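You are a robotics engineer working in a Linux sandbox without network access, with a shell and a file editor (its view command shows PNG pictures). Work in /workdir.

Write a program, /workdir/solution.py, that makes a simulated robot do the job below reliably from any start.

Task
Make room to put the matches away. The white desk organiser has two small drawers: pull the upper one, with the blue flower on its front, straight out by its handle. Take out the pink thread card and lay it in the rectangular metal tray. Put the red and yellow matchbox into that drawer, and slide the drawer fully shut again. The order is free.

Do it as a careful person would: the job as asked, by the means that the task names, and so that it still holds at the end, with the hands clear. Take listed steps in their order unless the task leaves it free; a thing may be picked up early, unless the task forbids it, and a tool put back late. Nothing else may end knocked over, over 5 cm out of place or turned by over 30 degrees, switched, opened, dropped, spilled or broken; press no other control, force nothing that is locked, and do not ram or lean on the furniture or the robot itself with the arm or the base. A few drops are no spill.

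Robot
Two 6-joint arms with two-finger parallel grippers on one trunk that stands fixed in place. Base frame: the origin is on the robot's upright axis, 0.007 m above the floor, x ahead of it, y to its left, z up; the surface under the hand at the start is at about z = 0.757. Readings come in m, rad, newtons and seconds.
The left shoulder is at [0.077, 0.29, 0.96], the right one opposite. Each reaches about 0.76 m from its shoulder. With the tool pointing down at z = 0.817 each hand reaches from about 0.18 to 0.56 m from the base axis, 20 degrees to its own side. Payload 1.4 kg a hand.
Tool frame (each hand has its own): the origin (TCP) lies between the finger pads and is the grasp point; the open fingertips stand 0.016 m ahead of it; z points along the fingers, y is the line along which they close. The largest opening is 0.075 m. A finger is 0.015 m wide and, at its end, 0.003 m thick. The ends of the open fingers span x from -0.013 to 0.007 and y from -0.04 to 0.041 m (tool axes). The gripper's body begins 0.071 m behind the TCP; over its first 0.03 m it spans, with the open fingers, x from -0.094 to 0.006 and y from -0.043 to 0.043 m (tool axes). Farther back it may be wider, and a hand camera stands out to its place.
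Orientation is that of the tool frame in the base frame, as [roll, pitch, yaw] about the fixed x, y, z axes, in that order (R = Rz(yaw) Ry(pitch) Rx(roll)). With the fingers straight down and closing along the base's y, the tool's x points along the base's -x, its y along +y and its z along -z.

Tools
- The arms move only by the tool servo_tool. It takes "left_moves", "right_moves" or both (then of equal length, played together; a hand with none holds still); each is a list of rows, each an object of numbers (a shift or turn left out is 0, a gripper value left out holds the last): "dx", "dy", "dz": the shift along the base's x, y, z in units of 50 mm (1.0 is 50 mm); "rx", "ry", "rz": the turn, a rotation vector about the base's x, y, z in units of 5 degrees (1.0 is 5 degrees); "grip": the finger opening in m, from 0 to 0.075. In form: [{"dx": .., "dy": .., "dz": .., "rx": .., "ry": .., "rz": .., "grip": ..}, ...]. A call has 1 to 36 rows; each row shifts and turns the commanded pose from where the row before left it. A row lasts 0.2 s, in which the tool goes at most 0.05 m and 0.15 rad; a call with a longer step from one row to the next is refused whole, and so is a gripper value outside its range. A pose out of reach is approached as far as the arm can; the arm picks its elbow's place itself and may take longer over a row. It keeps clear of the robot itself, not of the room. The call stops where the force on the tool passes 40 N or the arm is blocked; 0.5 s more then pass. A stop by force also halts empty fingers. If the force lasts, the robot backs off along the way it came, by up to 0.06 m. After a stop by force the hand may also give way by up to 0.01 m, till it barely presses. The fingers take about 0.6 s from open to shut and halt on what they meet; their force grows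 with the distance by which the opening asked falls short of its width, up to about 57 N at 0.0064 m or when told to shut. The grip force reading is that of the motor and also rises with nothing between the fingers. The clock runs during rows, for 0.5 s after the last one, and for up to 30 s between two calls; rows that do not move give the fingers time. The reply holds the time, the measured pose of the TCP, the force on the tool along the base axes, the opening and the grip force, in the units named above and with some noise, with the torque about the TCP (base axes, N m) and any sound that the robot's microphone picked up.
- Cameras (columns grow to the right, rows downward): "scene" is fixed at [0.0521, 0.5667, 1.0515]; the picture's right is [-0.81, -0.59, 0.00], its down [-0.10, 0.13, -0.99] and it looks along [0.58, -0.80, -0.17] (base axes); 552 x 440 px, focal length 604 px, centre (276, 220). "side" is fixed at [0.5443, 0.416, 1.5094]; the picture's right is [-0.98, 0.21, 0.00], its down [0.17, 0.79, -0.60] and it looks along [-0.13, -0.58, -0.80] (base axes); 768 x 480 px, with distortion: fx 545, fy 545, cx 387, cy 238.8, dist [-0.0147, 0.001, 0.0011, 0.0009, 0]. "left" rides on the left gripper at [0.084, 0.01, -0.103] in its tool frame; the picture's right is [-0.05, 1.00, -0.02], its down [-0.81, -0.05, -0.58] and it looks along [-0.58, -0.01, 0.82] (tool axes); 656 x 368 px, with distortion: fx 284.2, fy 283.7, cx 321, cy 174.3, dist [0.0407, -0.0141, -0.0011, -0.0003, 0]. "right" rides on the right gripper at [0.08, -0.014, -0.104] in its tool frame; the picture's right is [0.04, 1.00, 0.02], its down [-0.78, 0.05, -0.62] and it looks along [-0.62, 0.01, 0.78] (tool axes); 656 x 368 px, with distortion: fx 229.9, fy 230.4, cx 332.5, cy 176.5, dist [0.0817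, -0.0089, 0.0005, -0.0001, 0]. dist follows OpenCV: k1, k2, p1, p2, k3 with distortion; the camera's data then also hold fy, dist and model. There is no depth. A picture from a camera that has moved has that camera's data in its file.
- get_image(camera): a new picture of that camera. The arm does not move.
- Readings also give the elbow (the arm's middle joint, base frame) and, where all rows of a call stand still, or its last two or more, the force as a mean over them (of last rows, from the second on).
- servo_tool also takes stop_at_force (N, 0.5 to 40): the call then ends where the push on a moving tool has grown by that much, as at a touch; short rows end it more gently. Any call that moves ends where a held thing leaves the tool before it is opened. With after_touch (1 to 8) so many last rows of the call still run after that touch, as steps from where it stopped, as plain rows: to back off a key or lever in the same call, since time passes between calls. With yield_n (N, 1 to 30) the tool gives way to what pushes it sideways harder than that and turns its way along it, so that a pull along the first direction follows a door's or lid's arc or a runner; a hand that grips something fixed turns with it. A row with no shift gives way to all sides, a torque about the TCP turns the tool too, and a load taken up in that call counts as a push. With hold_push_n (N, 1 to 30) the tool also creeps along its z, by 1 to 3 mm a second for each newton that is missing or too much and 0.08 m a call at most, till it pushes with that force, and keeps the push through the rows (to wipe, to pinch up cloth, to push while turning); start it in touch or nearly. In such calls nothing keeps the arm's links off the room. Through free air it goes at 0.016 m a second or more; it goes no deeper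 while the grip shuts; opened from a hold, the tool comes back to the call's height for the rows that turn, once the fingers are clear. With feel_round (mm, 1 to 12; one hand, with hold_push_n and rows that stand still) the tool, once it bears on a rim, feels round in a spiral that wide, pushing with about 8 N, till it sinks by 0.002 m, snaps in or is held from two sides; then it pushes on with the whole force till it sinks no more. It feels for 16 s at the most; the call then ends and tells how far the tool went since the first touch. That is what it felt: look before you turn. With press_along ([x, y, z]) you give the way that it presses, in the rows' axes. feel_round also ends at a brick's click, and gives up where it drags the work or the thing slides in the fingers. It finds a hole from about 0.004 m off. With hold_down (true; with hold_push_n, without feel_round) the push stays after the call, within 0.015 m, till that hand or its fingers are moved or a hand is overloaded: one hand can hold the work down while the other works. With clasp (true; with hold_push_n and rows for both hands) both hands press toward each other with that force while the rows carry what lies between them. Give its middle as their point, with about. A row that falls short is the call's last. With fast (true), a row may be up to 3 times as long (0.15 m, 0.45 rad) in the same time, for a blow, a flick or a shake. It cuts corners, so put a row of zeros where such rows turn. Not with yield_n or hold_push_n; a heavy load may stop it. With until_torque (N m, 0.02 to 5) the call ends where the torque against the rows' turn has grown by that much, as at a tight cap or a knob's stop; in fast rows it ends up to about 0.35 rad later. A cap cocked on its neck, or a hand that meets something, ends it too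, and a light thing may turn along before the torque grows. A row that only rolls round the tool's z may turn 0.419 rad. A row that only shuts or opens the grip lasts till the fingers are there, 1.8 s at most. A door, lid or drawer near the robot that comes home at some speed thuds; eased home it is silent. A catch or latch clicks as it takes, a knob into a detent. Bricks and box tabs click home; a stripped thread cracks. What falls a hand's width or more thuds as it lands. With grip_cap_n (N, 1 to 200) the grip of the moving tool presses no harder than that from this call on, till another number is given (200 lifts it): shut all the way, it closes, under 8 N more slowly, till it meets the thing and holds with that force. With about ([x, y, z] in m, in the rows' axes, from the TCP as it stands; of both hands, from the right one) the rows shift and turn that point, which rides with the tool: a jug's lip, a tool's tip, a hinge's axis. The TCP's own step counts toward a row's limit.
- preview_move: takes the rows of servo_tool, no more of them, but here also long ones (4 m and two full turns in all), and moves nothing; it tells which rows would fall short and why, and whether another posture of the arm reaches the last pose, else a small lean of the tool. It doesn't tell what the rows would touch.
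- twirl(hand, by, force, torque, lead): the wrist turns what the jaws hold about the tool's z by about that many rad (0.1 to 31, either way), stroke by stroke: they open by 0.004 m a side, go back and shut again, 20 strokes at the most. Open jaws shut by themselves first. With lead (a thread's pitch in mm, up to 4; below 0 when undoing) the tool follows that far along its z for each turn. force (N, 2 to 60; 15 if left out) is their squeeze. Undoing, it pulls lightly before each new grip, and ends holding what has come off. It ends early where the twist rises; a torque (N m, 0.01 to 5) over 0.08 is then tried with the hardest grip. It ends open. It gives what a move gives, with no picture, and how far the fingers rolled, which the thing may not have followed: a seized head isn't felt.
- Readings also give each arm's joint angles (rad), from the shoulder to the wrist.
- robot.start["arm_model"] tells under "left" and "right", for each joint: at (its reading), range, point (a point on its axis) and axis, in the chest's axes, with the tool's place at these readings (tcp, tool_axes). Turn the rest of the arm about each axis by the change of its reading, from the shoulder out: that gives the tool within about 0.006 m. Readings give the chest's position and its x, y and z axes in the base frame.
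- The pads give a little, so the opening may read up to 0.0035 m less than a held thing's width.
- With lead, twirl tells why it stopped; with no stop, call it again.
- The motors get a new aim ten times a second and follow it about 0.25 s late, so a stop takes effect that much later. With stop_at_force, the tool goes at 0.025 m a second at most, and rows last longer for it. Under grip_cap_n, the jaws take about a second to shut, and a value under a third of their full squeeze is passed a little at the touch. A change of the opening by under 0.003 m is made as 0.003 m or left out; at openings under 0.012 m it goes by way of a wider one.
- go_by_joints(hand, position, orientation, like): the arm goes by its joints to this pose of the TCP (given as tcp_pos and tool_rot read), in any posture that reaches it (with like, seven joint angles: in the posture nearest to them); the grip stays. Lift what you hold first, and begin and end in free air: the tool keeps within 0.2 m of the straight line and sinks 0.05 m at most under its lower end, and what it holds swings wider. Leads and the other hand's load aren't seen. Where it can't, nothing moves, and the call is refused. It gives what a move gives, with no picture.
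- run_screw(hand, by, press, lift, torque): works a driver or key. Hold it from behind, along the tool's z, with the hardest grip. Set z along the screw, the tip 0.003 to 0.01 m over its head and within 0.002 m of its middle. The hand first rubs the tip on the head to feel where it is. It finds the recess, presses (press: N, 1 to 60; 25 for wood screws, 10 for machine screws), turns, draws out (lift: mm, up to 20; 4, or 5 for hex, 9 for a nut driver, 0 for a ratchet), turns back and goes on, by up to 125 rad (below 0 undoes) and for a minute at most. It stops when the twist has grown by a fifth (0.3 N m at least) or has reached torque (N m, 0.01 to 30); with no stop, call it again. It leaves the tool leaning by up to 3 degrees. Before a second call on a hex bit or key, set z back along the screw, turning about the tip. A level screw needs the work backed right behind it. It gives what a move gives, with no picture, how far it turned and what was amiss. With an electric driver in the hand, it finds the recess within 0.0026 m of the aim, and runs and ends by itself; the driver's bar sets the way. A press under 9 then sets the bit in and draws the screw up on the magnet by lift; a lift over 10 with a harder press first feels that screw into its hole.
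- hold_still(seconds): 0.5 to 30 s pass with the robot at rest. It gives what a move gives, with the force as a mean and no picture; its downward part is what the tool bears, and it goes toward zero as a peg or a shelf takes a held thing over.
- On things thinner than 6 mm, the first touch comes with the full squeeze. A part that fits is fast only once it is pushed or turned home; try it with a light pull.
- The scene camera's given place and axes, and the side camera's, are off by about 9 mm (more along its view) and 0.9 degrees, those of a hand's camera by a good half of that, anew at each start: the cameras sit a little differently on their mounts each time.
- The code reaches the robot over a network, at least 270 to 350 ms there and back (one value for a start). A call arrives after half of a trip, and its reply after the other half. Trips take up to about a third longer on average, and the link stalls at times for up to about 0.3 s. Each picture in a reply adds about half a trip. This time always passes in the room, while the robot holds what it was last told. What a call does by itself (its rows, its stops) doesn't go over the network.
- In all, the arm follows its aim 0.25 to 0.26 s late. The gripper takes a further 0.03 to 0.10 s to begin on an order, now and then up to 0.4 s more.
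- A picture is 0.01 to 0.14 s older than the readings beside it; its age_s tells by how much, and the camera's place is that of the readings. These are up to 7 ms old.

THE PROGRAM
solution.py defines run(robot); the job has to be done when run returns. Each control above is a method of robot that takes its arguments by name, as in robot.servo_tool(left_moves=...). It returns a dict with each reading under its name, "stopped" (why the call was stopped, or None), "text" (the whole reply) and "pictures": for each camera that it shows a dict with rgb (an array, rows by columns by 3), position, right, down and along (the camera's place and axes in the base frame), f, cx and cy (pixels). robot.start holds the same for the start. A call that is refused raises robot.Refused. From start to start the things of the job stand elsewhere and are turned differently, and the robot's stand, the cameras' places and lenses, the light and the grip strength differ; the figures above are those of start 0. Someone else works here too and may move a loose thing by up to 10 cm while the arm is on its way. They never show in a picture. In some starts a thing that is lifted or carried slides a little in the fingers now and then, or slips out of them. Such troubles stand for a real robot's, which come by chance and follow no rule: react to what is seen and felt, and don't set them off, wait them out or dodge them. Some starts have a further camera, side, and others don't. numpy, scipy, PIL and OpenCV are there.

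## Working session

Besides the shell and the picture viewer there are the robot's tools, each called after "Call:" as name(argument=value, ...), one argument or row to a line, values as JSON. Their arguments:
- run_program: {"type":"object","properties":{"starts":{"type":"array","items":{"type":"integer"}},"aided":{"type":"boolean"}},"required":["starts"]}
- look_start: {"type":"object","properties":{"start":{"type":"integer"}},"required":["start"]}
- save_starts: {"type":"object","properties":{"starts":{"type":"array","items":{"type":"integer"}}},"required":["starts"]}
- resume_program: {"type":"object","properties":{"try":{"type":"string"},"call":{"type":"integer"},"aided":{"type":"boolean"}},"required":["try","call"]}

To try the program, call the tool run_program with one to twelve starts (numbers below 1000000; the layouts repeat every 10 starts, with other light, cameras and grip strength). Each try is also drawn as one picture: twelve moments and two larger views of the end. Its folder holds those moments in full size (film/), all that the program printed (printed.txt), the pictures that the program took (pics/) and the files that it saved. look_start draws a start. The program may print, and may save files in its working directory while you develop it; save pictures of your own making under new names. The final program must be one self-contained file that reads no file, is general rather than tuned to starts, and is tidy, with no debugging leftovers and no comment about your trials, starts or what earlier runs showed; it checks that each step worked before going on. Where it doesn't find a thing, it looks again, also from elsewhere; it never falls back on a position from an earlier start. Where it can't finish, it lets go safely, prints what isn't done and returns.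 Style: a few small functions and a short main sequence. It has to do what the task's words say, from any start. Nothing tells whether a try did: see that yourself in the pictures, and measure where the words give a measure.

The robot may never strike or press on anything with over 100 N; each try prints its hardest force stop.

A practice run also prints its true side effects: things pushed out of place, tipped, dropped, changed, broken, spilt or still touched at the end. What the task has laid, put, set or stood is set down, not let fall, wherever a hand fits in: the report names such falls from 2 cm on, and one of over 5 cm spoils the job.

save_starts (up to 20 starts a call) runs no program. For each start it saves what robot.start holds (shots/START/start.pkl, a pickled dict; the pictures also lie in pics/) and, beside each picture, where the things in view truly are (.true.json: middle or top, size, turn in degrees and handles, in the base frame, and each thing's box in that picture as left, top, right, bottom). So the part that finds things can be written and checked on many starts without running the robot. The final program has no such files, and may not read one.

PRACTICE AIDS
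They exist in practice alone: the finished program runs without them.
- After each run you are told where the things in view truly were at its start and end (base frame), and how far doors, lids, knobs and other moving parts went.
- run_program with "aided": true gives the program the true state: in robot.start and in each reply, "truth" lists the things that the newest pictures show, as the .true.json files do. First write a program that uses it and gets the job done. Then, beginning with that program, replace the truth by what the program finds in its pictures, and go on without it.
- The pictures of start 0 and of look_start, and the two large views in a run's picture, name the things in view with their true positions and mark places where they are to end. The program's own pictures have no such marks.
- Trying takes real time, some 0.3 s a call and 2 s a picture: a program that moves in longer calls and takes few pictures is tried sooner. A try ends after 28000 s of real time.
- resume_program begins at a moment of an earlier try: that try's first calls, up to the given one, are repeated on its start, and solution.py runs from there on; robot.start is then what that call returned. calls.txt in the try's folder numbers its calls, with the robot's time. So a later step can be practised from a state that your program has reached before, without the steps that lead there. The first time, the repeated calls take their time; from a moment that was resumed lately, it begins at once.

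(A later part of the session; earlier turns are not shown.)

View /workdir/m_038.png

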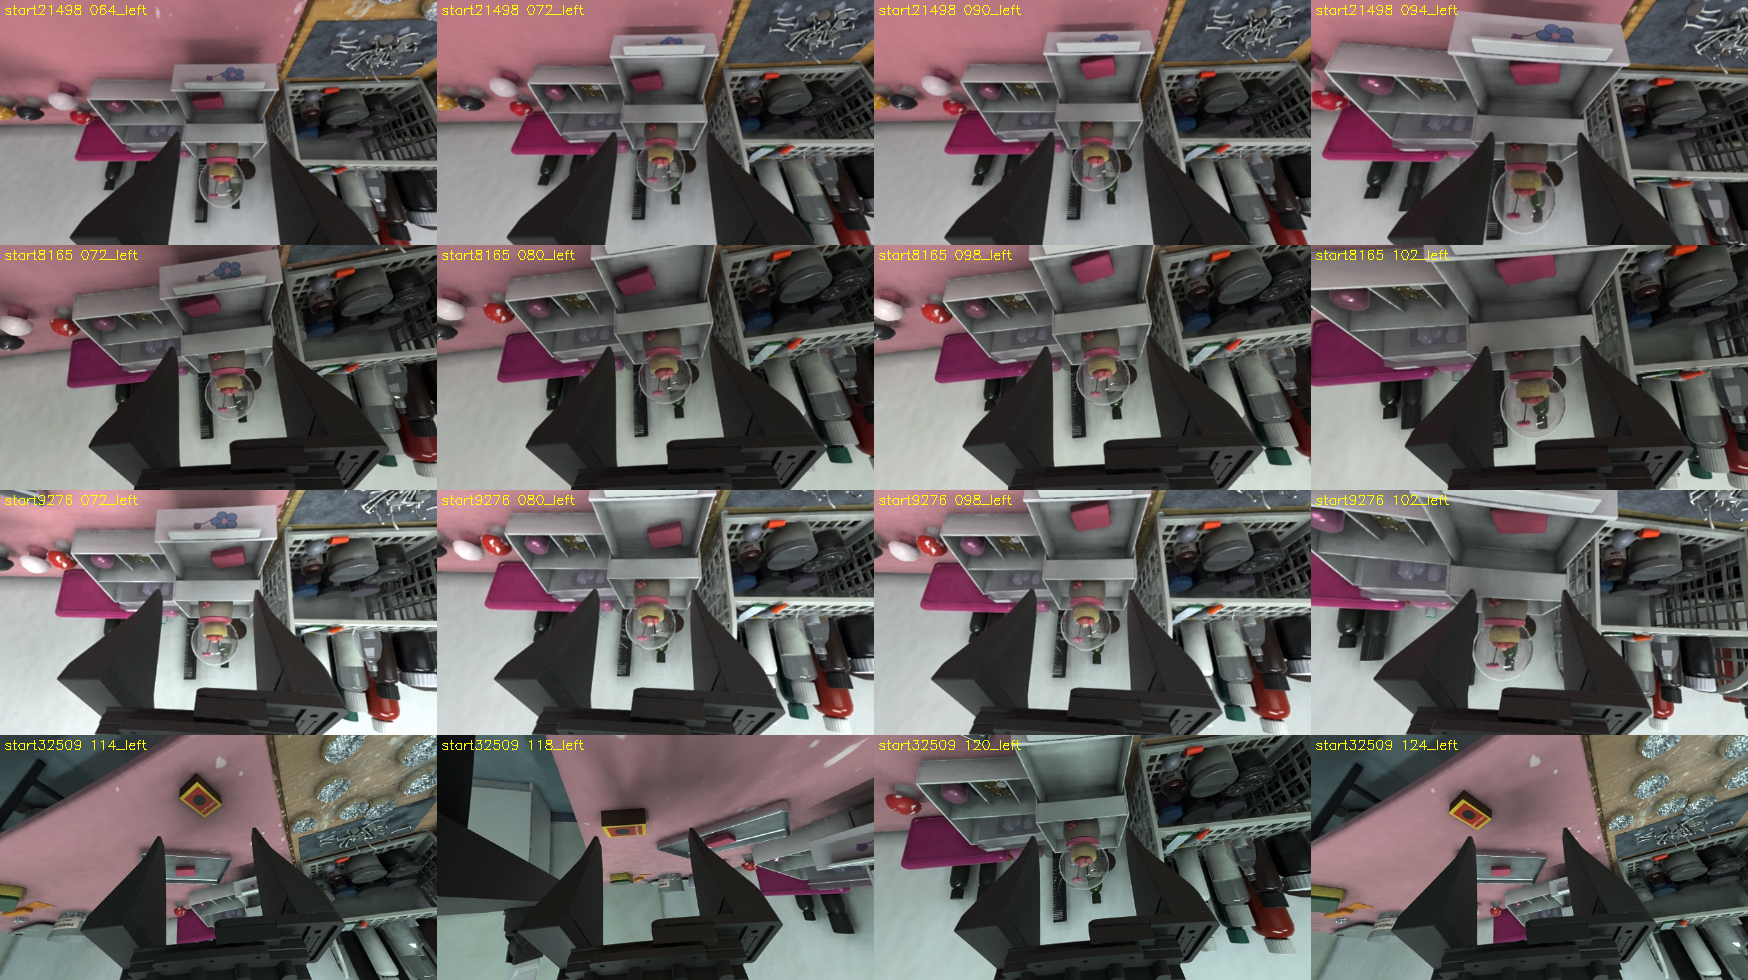

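Call:
run_program(
  starts=[51230,62341,73452,84563,95674,106785,217896,328907,439018,540129],
)

```text
start 51230: the program ran to its end; ended at 286 s after 148 calls; force stops 0; side effects: none; picture: runs/039_start51230/film.png
truly, at the start (base frame, m): upper organiser drawer middle [0.665, 0.098, 0.814], slid to 0.0 (shut 0.0, open 0.085); pink thread card middle [0.657, 0.092, 0.813], turned -84.0 degrees; candle tray top [0.416, -0.21, 0.76], turned 1.0 degrees; matchbox middle [0.499, 0.013, 0.766], turned -62.0 degrees; foil mould middle [0.359, 0.288, 0.759], turned 34.0 degrees; foil mould middle [0.414, 0.243, 0.759], turned -75.0 degrees; cooling tray middle [0.416, -0.21, 0.764], turned 1.0 degrees; foil mould middle [0.453, 0.311, 0.759], turned -111.0 degrees; foil mould middle [0.507, 0.28, 0.759], turned 157.0 degrees; foil mould middle [0.445, 0.396, 0.759], turned -75.0 degrees; wax-filled foil mould middle [0.389, 0.43, 0.759], turned 87.0 degrees; foil mould middle [0.515, 0.334, 0.759], turned 13.0 degrees; tabbed wick middle [0.56, 0.258, 0.757], turned 148.0 degrees; foil mould middle [0.488, 0.378, 0.759], turned 49.0 degrees; tabbed wick middle [0.573, 0.255, 0.759], turned -14.0 degrees; tabbed wick middle [0.568, 0.266, 0.757], turned 35.0 degrees
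truly, at the end (base frame, m): upper organiser drawer middle [0.665, 0.095, 0.814], slid to 0.0 (shut 0.0, open 0.085); pink thread card middle [0.416, -0.214, 0.766], turned -145.0 degrees; candle tray top [0.416, -0.211, 0.76], turned 1.0 degrees; matchbox middle [0.656, 0.096, 0.817], turned -8.0 degrees; sponge middle [0.285, -0.427, 0.772]; steel spoon middle [0.31, 0.483, 0.761], turned -95.0 degrees; foil mould middle [0.359, 0.288, 0.759], turned 34.0 degrees; plastic wax scraper middle [0.361, -0.516, 0.763], turned 74.0 degrees; wax-filled foil mould middle [0.389, 0.43, 0.759], turned 87.0 degrees; foil mould middle [0.445, 0.396, 0.759], turned -75.0 degrees; foil mould middle [0.414, 0.243, 0.759], turned -75.0 degrees; foil mould middle [0.453, 0.311, 0.759], turned -111.0 degrees; wax pellet tub middle [0.488, -0.508, 0.794], turned -96.0 degrees; crushed foil mould middle [0.388, -0.624, 0.762], turned -71.0 degrees; foil mould middle [0.48, 0.418, 0.759], turned -93.0 degrees; foil mould middle [0.488, 0.378, 0.759], turned 49.0 degrees
truly, parts that move: upper organiser drawer slides from 0 (shut) to 85 (open) mm: 0 at the start, 0 to 84.1 on the way, 0 at the end; lower organiser drawer slides from 0 (shut) to 85 (open) mm: 0 at the start, 0 to 0 on the way, 0 at the end
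done

start 62341: the program ran to its end; ended at 283 s after 148 calls; force stops 0; side effects: none; picture: runs/039_start62341/film.png
truly, at the start (base frame, m): upper organiser drawer middle [0.626, 0.163, 0.826], slid to 0.0 (shut 0.0, open 0.085); pink thread card middle [0.619, 0.156, 0.826], turned -78.0 degrees; candle tray top [0.463, -0.059, 0.772], turned 1.0 degrees; matchbox middle [0.453, 0.159, 0.778], turned -131.0 degrees; upper organiser drawer top [0.632, 0.163, 0.818], turned -90.0 degrees; foil mould middle [0.269, 0.313, 0.771], turned 95.0 degrees; foil mould middle [0.387, 0.298, 0.771], turned -64.0 degrees; foil mould middle [0.362, 0.359, 0.771], turned -124.0 degrees; foil mould middle [0.438, 0.337, 0.771], turned 137.0 degrees; cooling tray middle [0.463, -0.059, 0.776], turned 1.0 degrees; foil mould middle [0.384, 0.43, 0.771], turned -70.0 degrees; foil mould middle [0.459, 0.374, 0.771], turned 18.0 degrees; foil mould middle [0.428, 0.415, 0.771], turned 54.0 degrees; tabbed wick middle [0.51, 0.302, 0.769], turned 153.0 degrees; wax-filled foil mould middle [0.325, 0.459, 0.771], turned 92.0 degrees; tabbed wick middle [0.524, 0.3, 0.771], turned -9.0 degrees
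truly, at the end (base frame, m): upper organiser drawer middle [0.626, 0.159, 0.826], slid to 0.0 (shut 0.0, open 0.085); pink thread card middle [0.459, -0.067, 0.778], turned -132.0 degrees; candle tray top [0.463, -0.059, 0.772], turned 1.0 degrees; matchbox middle [0.617, 0.16, 0.83], turned -92.0 degrees; sponge middle [0.296, -0.403, 0.784]; foil mould middle [0.269, 0.313, 0.771], turned 95.0 degrees; wax-filled foil mould middle [0.325, 0.459, 0.771], turned 92.0 degrees; foil mould middle [0.362, 0.359, 0.771], turned -124.0 degrees; steel spoon middle [0.243, 0.505, 0.773], turned -91.0 degrees; plastic wax scraper middle [0.379, -0.486, 0.775], turned 79.0 degrees; foil mould middle [0.384, 0.43, 0.771], turned -70.0 degrees; foil mould middle [0.363, 0.476, 0.771], turned 127.0 degrees; foil mould middle [0.387, 0.298, 0.771], turned -64.0 degrees; foil mould middle [0.428, 0.415, 0.771], turned 54.0 degrees; foil mould middle [0.417, 0.455, 0.771], turned -88.0 degrees; foil mould middle [0.379, 0.522, 0.771], turned 144.0 degrees
truly, parts that move: upper organiser drawer slides from 0 (shut) to 85 (open) mm: 0 at the start, 0 to 83.9 on the way, 0 at the end; lower organiser drawer slides from 0 (shut) to 85 (open) mm: 0 at the start, 0 to 0 on the way, 0 at the end
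done

start 73452: the program ran to its end; ended at 288 s after 141 calls; force stops 0; side effects: none; picture: runs/039_start73452/film.png
truly, at the start (base frame, m): upper organiser drawer middle [0.626, 0.283, 0.816], slid to 0.0 (shut 0.0, open 0.085); pink thread card middle [0.62, 0.275, 0.815], turned -72.0 degrees; candle tray top [0.342, -0.023, 0.761], turned 135.0 degrees; matchbox middle [0.424, 0.167, 0.767], turned 161.0 degrees; foil mould middle [0.276, 0.354, 0.76], turned 52.0 degrees; cooling tray middle [0.342, -0.023, 0.765], turned 135.0 degrees; foil mould middle [0.378, 0.366, 0.76], turned -70.0 degrees; foil mould middle [0.327, 0.443, 0.76], turned -162.0 degrees; foil mould middle [0.422, 0.431, 0.76], turned 146.0 degrees; foil mould middle [0.426, 0.482, 0.76], turned 25.0 degrees; tabbed wick middle [0.485, 0.417, 0.759], turned 160.0 degrees; foil mould middle [0.345, 0.529, 0.76], turned -63.0 degrees; foil mould middle [0.39, 0.519, 0.76], turned 61.0 degrees; tabbed wick middle [0.499, 0.417, 0.76], turned -3.0 degrees; tabbed wick middle [0.491, 0.426, 0.759], turned 47.0 degrees; wax-filled foil mould middle [0.282, 0.55, 0.76], turned 99.0 degrees
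truly, at the end (base frame, m): upper organiser drawer middle [0.628, 0.279, 0.816], slid to 0.0 (shut 0.0, open 0.085); pink thread card middle [0.348, -0.034, 0.767], turned -142.0 degrees; candle tray top [0.342, -0.023, 0.761], turned 135.0 degrees; matchbox middle [0.617, 0.277, 0.819], turned -177.0 degrees; foil mould middle [0.276, 0.354, 0.76], turned 52.0 degrees; foil mould middle [0.327, 0.443, 0.76], turned -162.0 degrees; foil mould middle [0.378, 0.366, 0.76], turned -70.0 degrees; sponge middle [0.357, -0.309, 0.774]; wax-filled foil mould middle [0.282, 0.55, 0.76], turned 99.0 degrees; foil mould middle [0.345, 0.529, 0.76], turned -63.0 degrees; foil mould middle [0.422, 0.431, 0.76], turned 146.0 degrees; foil mould middle [0.39, 0.519, 0.76], turned 61.0 degrees; foil mould middle [0.426, 0.482, 0.76], turned 25.0 degrees; foil mould middle [0.318, 0.572, 0.76], turned 134.0 degrees; foil mould middle [0.374, 0.557, 0.76], turned -81.0 degrees; plastic wax scraper middle [0.449, -0.381, 0.764], turned 86.0 degrees
truly, parts that move: upper organiser drawer slides from 0 (shut) to 85 (open) mm: 0 at the start, 0 to 83.4 on the way, 0 at the end; lower organiser drawer slides from 0 (shut) to 85 (open) mm: 0 at the start, 0 to 0 on the way, 0 at the end
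done

start 84563: the program ran to its end; ended at 300 s after 154 calls; force stops 0; side effects: none; picture: runs/039_start84563/film.png
truly, at the start (base frame, m): upper organiser drawer middle [0.65, 0.144, 0.83], slid to 0.0 (shut 0.0, open 0.085); pink thread card middle [0.643, 0.136, 0.829], turned -74.0 degrees; candle tray top [0.486, -0.186, 0.776], turned 168.0 degrees; matchbox middle [0.295, -0.037, 0.782], turned -29.0 degrees; upper organiser drawer top [0.656, 0.144, 0.821], turned -86.0 degrees; foil mould middle [0.358, 0.276, 0.775], turned 45.0 degrees; foil mould middle [0.461, 0.247, 0.775], turned -106.0 degrees; foil mould middle [0.425, 0.325, 0.775], turned -94.0 degrees; foil mould middle [0.477, 0.313, 0.775], turned 113.0 degrees; cooling tray middle [0.486, -0.186, 0.78], turned 168.0 degrees; tabbed wick middle [0.534, 0.291, 0.773], turned 155.0 degrees; foil mould middle [0.481, 0.361, 0.775], turned 20.0 degrees; tabbed wick middle [0.548, 0.289, 0.775], turned -7.0 degrees; tabbed wick middle [0.541, 0.3, 0.773], turned 42.0 degrees; foil mould middle [0.404, 0.414, 0.775], turned -68.0 degrees; tabbed wick middle [0.534, 0.329, 0.782], turned -3.0 degrees
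truly, at the end (base frame, m): upper organiser drawer middle [0.649, 0.141, 0.83], slid to 0.0 (shut 0.0, open 0.085); pink thread card middle [0.484, -0.191, 0.782], turned -140.0 degrees; candle tray top [0.486, -0.186, 0.776], turned 168.0 degrees; matchbox middle [0.642, 0.141, 0.833], turned 2.0 degrees; sponge middle [0.345, -0.422, 0.788]; wax-filled foil mould middle [0.344, 0.441, 0.775], turned 94.0 degrees; steel spoon middle [0.26, 0.484, 0.777], turned -89.0 degrees; foil mould middle [0.358, 0.276, 0.775], turned 45.0 degrees; foil mould middle [0.381, 0.46, 0.775], turned 129.0 degrees; foil mould middle [0.425, 0.325, 0.775], turned -94.0 degrees; plastic wax scraper middle [0.431, -0.502, 0.779], turned 81.0 degrees; foil mould middle [0.449, 0.401, 0.775], turned 56.0 degrees; hot plate knob middle [0.24, 0.611, 0.8], turned to 0.0 degrees (shut 0.0, open 240.0); foil mould middle [0.481, 0.361, 0.775], turned 20.0 degrees; foil mould middle [0.477, 0.313, 0.775], turned 113.0 degrees; foil mould middle [0.461, 0.247, 0.775], turned -106.0 degrees
truly, parts that move: upper organiser drawer slides from 0 (shut) to 85 (open) mm: 0 at the start, 0 to 84.5 on the way, 0 at the end; lower organiser drawer slides from 0 (shut) to 85 (open) mm: 0 at the start, 0 to 0 on the way, 0 at the end; hot plate knob turns from 0 (shut) to 240 (open) degrees: 0 at the start, 0 to 0 on the way, 0 at the end
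done

start 95674: the program ran to its end; ended at 290 s after 150 calls; force stops 0; side effects: none; picture: runs/039_start95674/film.png
truly, at the start (base frame, m): upper organiser drawer middle [0.632, 0.221, 0.824], slid to 0.0 (shut 0.0, open 0.085); pink thread card middle [0.625, 0.214, 0.823], turned -74.0 degrees; candle tray top [0.439, -0.071, 0.77], turned -135.0 degrees; matchbox middle [0.445, 0.17, 0.776], turned -166.0 degrees; foil mould middle [0.408, 0.329, 0.769], turned -80.0 degrees; foil mould middle [0.313, 0.365, 0.769], turned 70.0 degrees; cooling tray middle [0.439, -0.071, 0.774], turned -135.0 degrees; foil mould middle [0.383, 0.408, 0.769], turned -110.0 degrees; foil mould middle [0.428, 0.392, 0.769], turned 142.0 degrees; tabbed wick middle [0.503, 0.363, 0.767], turned 159.0 degrees; foil mould middle [0.446, 0.43, 0.769], turned 23.0 degrees; tabbed wick middle [0.516, 0.363, 0.769], turned -4.0 degrees; tabbed wick middle [0.509, 0.373, 0.767], turned 45.0 degrees; flower snow globe middle [0.623, 0.217, 0.916], turned -86.0 degrees; tabbed wick middle [0.501, 0.402, 0.776], turned 1.0 degrees; foil mould middle [0.366, 0.479, 0.769], turned -65.0 degrees
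truly, at the end (base frame, m): upper organiser drawer middle [0.632, 0.22, 0.824], slid to 0.0 (shut 0.0, open 0.085); pink thread card middle [0.444, -0.08, 0.776], turned -135.0 degrees; candle tray top [0.439, -0.071, 0.77], turned -135.0 degrees; matchbox middle [0.623, 0.22, 0.827], turned -177.0 degrees; foil mould middle [0.313, 0.365, 0.769], turned 70.0 degrees; sponge middle [0.353, -0.359, 0.782]; wax-filled foil mould middle [0.305, 0.503, 0.769], turned 97.0 degrees; foil mould middle [0.383, 0.408, 0.769], turned -110.0 degrees; foil mould middle [0.366, 0.479, 0.769], turned -65.0 degrees; foil mould middle [0.408, 0.329, 0.769], turned -80.0 degrees; foil mould middle [0.34, 0.524, 0.769], turned 133.0 degrees; foil mould middle [0.428, 0.392, 0.769], turned 142.0 degrees; foil mould middle [0.411, 0.468, 0.769], turned 60.0 degrees; steel spoon middle [0.218, 0.542, 0.771], turned -85.0 degrees; foil mould middle [0.397, 0.507, 0.769], turned -83.0 degrees; foil mould middle [0.446, 0.43, 0.769], turned 23.0 degrees
truly, parts that move: upper organiser drawer slides from 0 (shut) to 85 (open) mm: 0 at the start, 0 to 83.4 on the way, 0 at the end; lower organiser drawer slides from 0 (shut) to 85 (open) mm: 0 at the start, 0 to 0 on the way, 0 at the end
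done

start 106785: the program ran to its end; ended at 272 s after 144 calls; force stops 0; side effects: none; picture: runs/039_start106785/film.png
truly, at the start (base frame, m): upper organiser drawer middle [0.644, 0.191, 0.816], slid to 0.0 (shut 0.0, open 0.085); candle tray top [0.302, -0.053, 0.762], turned -173.0 degrees; matchbox middle [0.313, 0.181, 0.768], turned -176.0 degrees; cooling tray middle [0.302, -0.053, 0.766], turned -173.0 degrees; foil mould middle [0.297, 0.321, 0.761], turned 5.0 degrees; foil mould middle [0.379, 0.336, 0.761], turned -53.0 degrees; foil mould middle [0.406, 0.383, 0.761], turned -69.0 degrees; foil mould middle [0.467, 0.371, 0.761], turned 111.0 degrees; foil mould middle [0.4, 0.465, 0.761], turned -80.0 degrees; wax-filled foil mould middle [0.348, 0.503, 0.761], turned 91.0 degrees; foil mould middle [0.481, 0.415, 0.761], turned 17.0 degrees; foil mould middle [0.451, 0.457, 0.761], turned 53.0 degrees; tabbed wick middle [0.53, 0.342, 0.759], turned 152.0 degrees; foil mould middle [0.386, 0.519, 0.761], turned 126.0 degrees; foil mould middle [0.44, 0.497, 0.761], turned -89.0 degrees; tabbed wick middle [0.538, 0.351, 0.759], turned 39.0 degrees
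truly, at the end (base frame, m): upper organiser drawer middle [0.646, 0.188, 0.816], slid to 0.0 (shut 0.0, open 0.085); pink thread card middle [0.319, -0.06, 0.768], turned -144.0 degrees; candle tray top [0.303, -0.053, 0.762], turned -173.0 degrees; matchbox middle [0.638, 0.19, 0.82], turned 174.0 degrees; sponge middle [0.302, -0.359, 0.774]; foil mould middle [0.297, 0.321, 0.761], turned 5.0 degrees; plastic wax scraper middle [0.384, -0.443, 0.765], turned 78.0 degrees; foil mould middle [0.379, 0.336, 0.761], turned -53.0 degrees; wax-filled foil mould middle [0.348, 0.503, 0.761], turned 91.0 degrees; foil mould middle [0.406, 0.383, 0.761], turned -69.0 degrees; foil mould middle [0.4, 0.465, 0.761], turned -80.0 degrees; steel spoon middle [0.266, 0.551, 0.763], turned -92.0 degrees; foil mould middle [0.386, 0.519, 0.761], turned 126.0 degrees; crushed foil mould middle [0.418, -0.549, 0.765], turned -67.0 degrees; foil mould middle [0.451, 0.457, 0.761], turned 53.0 degrees; foil mould middle [0.467, 0.371, 0.761], turned 111.0 degrees
truly, parts that move: upper organiser drawer slides from 0 (shut) to 85 (open) mm: 0 at the start, 0 to 82.9 on the way, 0 at the end; lower organiser drawer slides from 0 (shut) to 85 (open) mm: 0 at the start, 0 to 0 on the way, 0 at the end
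done

start 217896: the program ran to its end; ended at 285 s after 149 calls; force stops 0; side effects: none; picture: runs/039_start217896/film.png
truly, at the start (base frame, m): upper organiser drawer middle [0.623, 0.213, 0.83], slid to 0.0 (shut 0.0, open 0.085); pink thread card middle [0.616, 0.206, 0.829], turned -73.0 degrees; candle tray top [0.428, -0.037, 0.775], turned -21.0 degrees; matchbox middle [0.318, 0.17, 0.781], turned 79.0 degrees; foil mould middle [0.396, 0.309, 0.775], turned -60.0 degrees; foil mould middle [0.277, 0.359, 0.775], turned 57.0 degrees; foil mould middle [0.349, 0.38, 0.775], turned -166.0 degrees; cooling tray middle [0.428, -0.037, 0.779], turned -21.0 degrees; foil mould middle [0.415, 0.386, 0.775], turned 142.0 degrees; tabbed wick middle [0.491, 0.358, 0.773], turned 159.0 degrees; foil mould middle [0.347, 0.453, 0.775], turned -64.0 degrees; tabbed wick middle [0.504, 0.357, 0.774], turned -4.0 degrees; foil mould middle [0.433, 0.424, 0.775], turned 23.0 degrees; tabbed wick middle [0.497, 0.367, 0.773], turned 45.0 degrees; tabbed wick middle [0.489, 0.396, 0.781], turned 1.0 degrees; flower snow globe middle [0.614, 0.208, 0.921], turned -85.0 degrees
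truly, at the end (base frame, m): upper organiser drawer middle [0.626, 0.211, 0.83], slid to 0.0 (shut 0.0, open 0.085); pink thread card middle [0.433, -0.042, 0.781], turned -132.0 degrees; candle tray top [0.428, -0.038, 0.775], turned -21.0 degrees; matchbox middle [0.616, 0.209, 0.833], turned 94.0 degrees; foil mould middle [0.277, 0.359, 0.775], turned 57.0 degrees; sponge middle [0.342, -0.365, 0.788]; foil mould middle [0.349, 0.38, 0.775], turned -166.0 degrees; wax-filled foil mould middle [0.292, 0.497, 0.774], turned 97.0 degrees; foil mould middle [0.347, 0.453, 0.775], turned -64.0 degrees; foil mould middle [0.328, 0.517, 0.775], turned 133.0 degrees; foil mould middle [0.396, 0.309, 0.775], turned -60.0 degrees; foil mould middle [0.399, 0.462, 0.775], turned 60.0 degrees; foil mould middle [0.415, 0.386, 0.775], turned 142.0 degrees; foil mould middle [0.384, 0.501, 0.775], turned -83.0 degrees; plastic wax scraper middle [0.432, -0.439, 0.778], turned 84.0 degrees; foil mould middle [0.433, 0.424, 0.775], turned 23.0 degrees
truly, parts that move: upper organiser drawer slides from 0 (shut) to 85 (open) mm: 0 at the start, 0 to 83.4 on the way, 0 at the end; lower organiser drawer slides from 0 (shut) to 85 (open) mm: 0 at the start, 0 to 0 on the way, 0 at the end
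done

start 328907: the program ran to its end; ended at 261 s after 135 calls; force stops 0; side effects: none; picture: runs/039_start328907/film.png
truly, at the start (base frame, m): upper organiser drawer middle [0.661, 0.173, 0.827], slid to 0.0 (shut 0.0, open 0.085); pink thread card middle [0.654, 0.165, 0.826], turned -77.0 degrees; candle tray top [0.356, -0.064, 0.772], turned -96.0 degrees; matchbox middle [0.38, 0.19, 0.778], turned -19.0 degrees; foil mould middle [0.313, 0.325, 0.772], turned 26.0 degrees; cooling tray middle [0.356, -0.064, 0.776], turned -96.0 degrees; foil mould middle [0.392, 0.329, 0.772], turned -101.0 degrees; foil mould middle [0.413, 0.395, 0.772], turned -66.0 degrees; foil mould middle [0.466, 0.305, 0.772], turned -149.0 degrees; foil mould middle [0.464, 0.347, 0.772], turned 138.0 degrees; wax-filled foil mould middle [0.348, 0.465, 0.771], turned 93.0 degrees; foil mould middle [0.452, 0.425, 0.772], turned 56.0 degrees; foil mould middle [0.484, 0.385, 0.772], turned 20.0 degrees; foil mould middle [0.385, 0.484, 0.772], turned 129.0 degrees; foil mould middle [0.44, 0.464, 0.772], turned -86.0 degrees; tabbed wick middle [0.537, 0.314, 0.77], turned 155.0 degrees
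truly, at the end (base frame, m): upper organiser drawer middle [0.662, 0.169, 0.827], slid to 0.0 (shut 0.0, open 0.085); pink thread card middle [0.36, -0.07, 0.778], turned -140.0 degrees; candle tray top [0.356, -0.065, 0.772], turned -96.0 degrees; matchbox middle [0.653, 0.169, 0.83], turned -1.0 degrees; sponge middle [0.344, -0.397, 0.785]; foil mould middle [0.313, 0.325, 0.772], turned 26.0 degrees; wax-filled foil mould middle [0.348, 0.465, 0.771], turned 93.0 degrees; steel spoon middle [0.264, 0.509, 0.773], turned -89.0 degrees; foil mould middle [0.392, 0.329, 0.772], turned -101.0 degrees; plastic wax scraper middle [0.43, -0.478, 0.775], turned 81.0 degrees; foil mould middle [0.413, 0.395, 0.772], turned -66.0 degrees; foil mould middle [0.385, 0.484, 0.772], turned 129.0 degrees; foil mould middle [0.452, 0.425, 0.772], turned 56.0 degrees; foil mould middle [0.44, 0.464, 0.772], turned -86.0 degrees; foil mould middle [0.399, 0.531, 0.772], turned 146.0 degrees; foil mould middle [0.464, 0.347, 0.772], turned 138.0 degrees
truly, parts that move: upper organiser drawer slides from 0 (shut) to 85 (open) mm: 0 at the start, 0 to 83 on the way, 0 at the end; lower organiser drawer slides from 0 (shut) to 85 (open) mm: 0 at the start, 0 to 0 on the way, 0 at the end
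done

start 439018: the program ran to its end; ended at 282 s after 141 calls; force stops 0; side effects: none; picture: runs/039_start439018/film.png
truly, at the start (base frame, m): upper organiser drawer middle [0.6, 0.236, 0.831], slid to 0.0 (shut 0.0, open 0.085); pink thread card middle [0.593, 0.229, 0.83], turned -74.0 degrees; candle tray top [0.323, -0.058, 0.777], turned -150.0 degrees; matchbox middle [0.363, 0.219, 0.783], turned -65.0 degrees; upper organiser drawer top [0.606, 0.237, 0.823], turned -86.0 degrees; foil mould middle [0.356, 0.332, 0.776], turned -85.0 degrees; foil mould middle [0.329, 0.384, 0.776], turned -136.0 degrees; cooling tray middle [0.323, -0.058, 0.781], turned -150.0 degrees; foil mould middle [0.253, 0.382, 0.776], turned 24.0 degrees; foil mould middle [0.398, 0.386, 0.776], turned 169.0 degrees; foil mould middle [0.31, 0.455, 0.776], turned -60.0 degrees; foil mould middle [0.41, 0.451, 0.776], turned 24.0 degrees; tabbed wick middle [0.468, 0.385, 0.774], turned 159.0 degrees; tabbed wick middle [0.481, 0.384, 0.776], turned -3.0 degrees; tabbed wick middle [0.474, 0.394, 0.774], turned 46.0 degrees; foil mould middle [0.375, 0.489, 0.776], turned 60.0 degrees
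truly, at the end (base frame, m): upper organiser drawer middle [0.602, 0.232, 0.831], slid to 0.0 (shut 0.0, open 0.085); pink thread card middle [0.327, -0.071, 0.783], turned -143.0 degrees; candle tray top [0.324, -0.061, 0.777], turned -150.0 degrees; matchbox middle [0.593, 0.231, 0.834], turned -1.0 degrees; foil mould middle [0.253, 0.382, 0.776], turned 24.0 degrees; foil mould middle [0.329, 0.384, 0.776], turned -136.0 degrees; foil mould middle [0.31, 0.455, 0.776], turned -60.0 degrees; sponge middle [0.328, -0.339, 0.789]; foil mould middle [0.356, 0.332, 0.776], turned -85.0 degrees; wax-filled foil mould middle [0.268, 0.522, 0.776], turned 98.0 degrees; foil mould middle [0.398, 0.386, 0.776], turned 169.0 degrees; foil mould middle [0.375, 0.489, 0.776], turned 60.0 degrees; foil mould middle [0.303, 0.543, 0.776], turned 133.0 degrees; plastic wax scraper middle [0.419, -0.413, 0.78], turned 85.0 degrees; foil mould middle [0.41, 0.451, 0.776], turned 24.0 degrees; foil mould middle [0.36, 0.527, 0.776], turned -82.0 degrees
truly, parts that move: upper organiser drawer slides from 0 (shut) to 85 (open) mm: 0 at the start, 0 to 84.2 on the way, 0 at the end; lower organiser drawer slides from 0 (shut) to 85 (open) mm: 0 at the start, 0 to 0 on the way, 0 at the end
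done

start 540129: the program ran to its end; ended at 263 s after 135 calls; force stops 0; side effects: none; picture: runs/039_start540129/film.png
truly, at the start (base frame, m): upper organiser drawer middle [0.67, 0.213, 0.817], slid to 0.0 (shut 0.0, open 0.085); pink thread card middle [0.663, 0.205, 0.816], turned -77.0 degrees; candle tray top [0.484, 0.058, 0.762], turned -128.0 degrees; matchbox middle [0.32, 0.188, 0.768], turned 106.0 degrees; foil mould middle [0.343, 0.364, 0.762], turned 102.0 degrees; foil mould middle [0.407, 0.36, 0.762], turned -84.0 degrees; foil mould middle [0.465, 0.319, 0.762], turned -114.0 degrees; cooling tray middle [0.484, 0.058, 0.766], turned -128.0 degrees; foil mould middle [0.471, 0.392, 0.762], turned 138.0 degrees; foil mould middle [0.399, 0.45, 0.762], turned -26.0 degrees; tabbed wick middle [0.544, 0.358, 0.76], turned 155.0 degrees; foil mould middle [0.492, 0.429, 0.762], turned 19.0 degrees; flower snow globe middle [0.661, 0.208, 0.908], turned -89.0 degrees; tabbed wick middle [0.558, 0.357, 0.761], turned -8.0 degrees; wax-filled foil mould middle [0.355, 0.51, 0.761], turned 93.0 degrees; foil mould middle [0.459, 0.469, 0.762], turned 56.0 degrees
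truly, at the end (base frame, m): upper organiser drawer middle [0.671, 0.21, 0.817], slid to 0.0 (shut 0.0, open 0.085); pink thread card middle [0.485, 0.055, 0.768], turned -120.0 degrees; candle tray top [0.484, 0.058, 0.762], turned -128.0 degrees; matchbox middle [0.664, 0.21, 0.82], turned -179.0 degrees; foil mould middle [0.343, 0.364, 0.762], turned 102.0 degrees; sponge middle [0.348, -0.353, 0.775]; foil mould middle [0.407, 0.36, 0.762], turned -84.0 degrees; plastic wax scraper middle [0.433, -0.433, 0.765], turned 80.0 degrees; foil mould middle [0.471, 0.392, 0.762], turned 138.0 degrees; foil mould middle [0.465, 0.319, 0.762], turned -114.0 degrees; foil mould middle [0.459, 0.469, 0.762], turned 56.0 degrees; foil mould middle [0.492, 0.429, 0.762], turned 19.0 degrees; crushed foil mould middle [0.472, -0.537, 0.765], turned -65.0 degrees; tabbed wick middle [0.537, 0.428, 0.76], turned 25.0 degrees; tabbed wick middle [0.544, 0.358, 0.76], turned 155.0 degrees; tabbed wick middle [0.545, 0.397, 0.768], turned -3.0 degrees
truly, parts that move: upper organiser drawer slides from 0 (shut) to 85 (open) mm: 0 at the start, 0 to 82.9 on the way, 0 at the end; lower organiser drawer slides from 0 (shut) to 85 (open) mm: 0 at the start, 0 to 0 on the way, 0 at the end
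done
```

```bash
cd /workdir && for d in runs/039_*; do echo -n "$d: "; awk '{c=substr($4,1,1); printf "%s", c}' $d/calls.txt | sed 's/p\+/p/g'; echo; done; md5sum solution.py runs/039_start540129/solution.py
```

```text
runs/039_start106785: ssggsgsgsgsgsgsgsgsgssgsgsgsgsgsgsgsgsgssssssssssssssssgssgssgpsgssssspsgssssssgssgsgssgssgpsgssssspsssssssgssgsgsssssssssssssgssgssgss
runs/039_start217896: ssggsgsgsgsgsgsgsgsgssgsgsgsgsgsgsgsgsgssssssssssssssssgssgssgpsgsgssgpsgssssspsgssssssgssgsgssgssgpsgssssspsssssssgssgsgsssssssssssssgssgssgss
runs/039_start328907: ssggsgsgsgsgsgsgsgsgssgsgsgsgsgsgsgsgsgssssssssssssssssgssgssgpsgssssspsgssssssgssgsgssgssgpsgssssspsssssssgssgsgsssssssssssssgssgssgss
runs/039_start439018: ssggsgsgsgsgsgsgsgsgssgsgsgsgsgssssssssssssssssgssgssgpsssssssssgssgpsgssssspsgssssssgssgsgssgssgpsgssssspsssssssgssgsgsssssssssssssgssgssgss
runs/039_start51230: ssggsgsgsgsgsgsgsgsgssgsgsgsgssgpsgssssspssssssssgsgssssssssssssssssgssgssgpsgssssspsgssssssgssgsgssgssgpsgssssspsssssssgssgsgsssssssssssssgssgssgss
runs/039_start540129: ssggsgsgsgsgsgsgsgsgssgsgsgsgsgsgsgsgsgssssssssssssssssgssgssgpsgssssspsgssssssgssgsgssgssgpsgssssspsssssssgssgsgsssssssssssssgssgssgss
runs/039_start62341: ssggsgsgsgsgsgsgsgsgssgsgsgsgssgpsgssssspssssssssgsgssssssssssssssssgssgssgpsgssssspsgssssssgssgsgssgssgpsgssssspsssssssgssgsgsssssssssssssgssgssgss
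runs/039_start73452: ssggsgsgsgsgsgsgsgsgssgsgsgsgsgssssssssssssssssgssgssgpsssssssssgssgpsgssssspsgssssssgssgsgssgssgpsgssssspsssssssgssgsgsssssssssssssgssgssgss
runs/039_start84563: ssggsgsgsgsgsgsgsgsgssgsgsgsgsgsgssssssssssssssssgssgssgpsssssssssgssgpsgssssspsgssssssgssgsgssgssgpsgssssspsssssssgssgsgsssssssssssssgssgssgss
runs/039_start95674: ssggsgsgsgsgsgsgsgsgsgssgsgsgsgssgpsgssssspssssssssgsgssssssssssssssssgssgssgpsgssssspsgssssssgssgsgssgssgpsgssssspsssssssgssgsgsssssssssssssgssgssgss
329b74192ecacb0e824fa2d767cb4ea8  solution.py
329b74192ecacb0e824fa2d767cb4ea8  runs/039_start540129/solution.py
```

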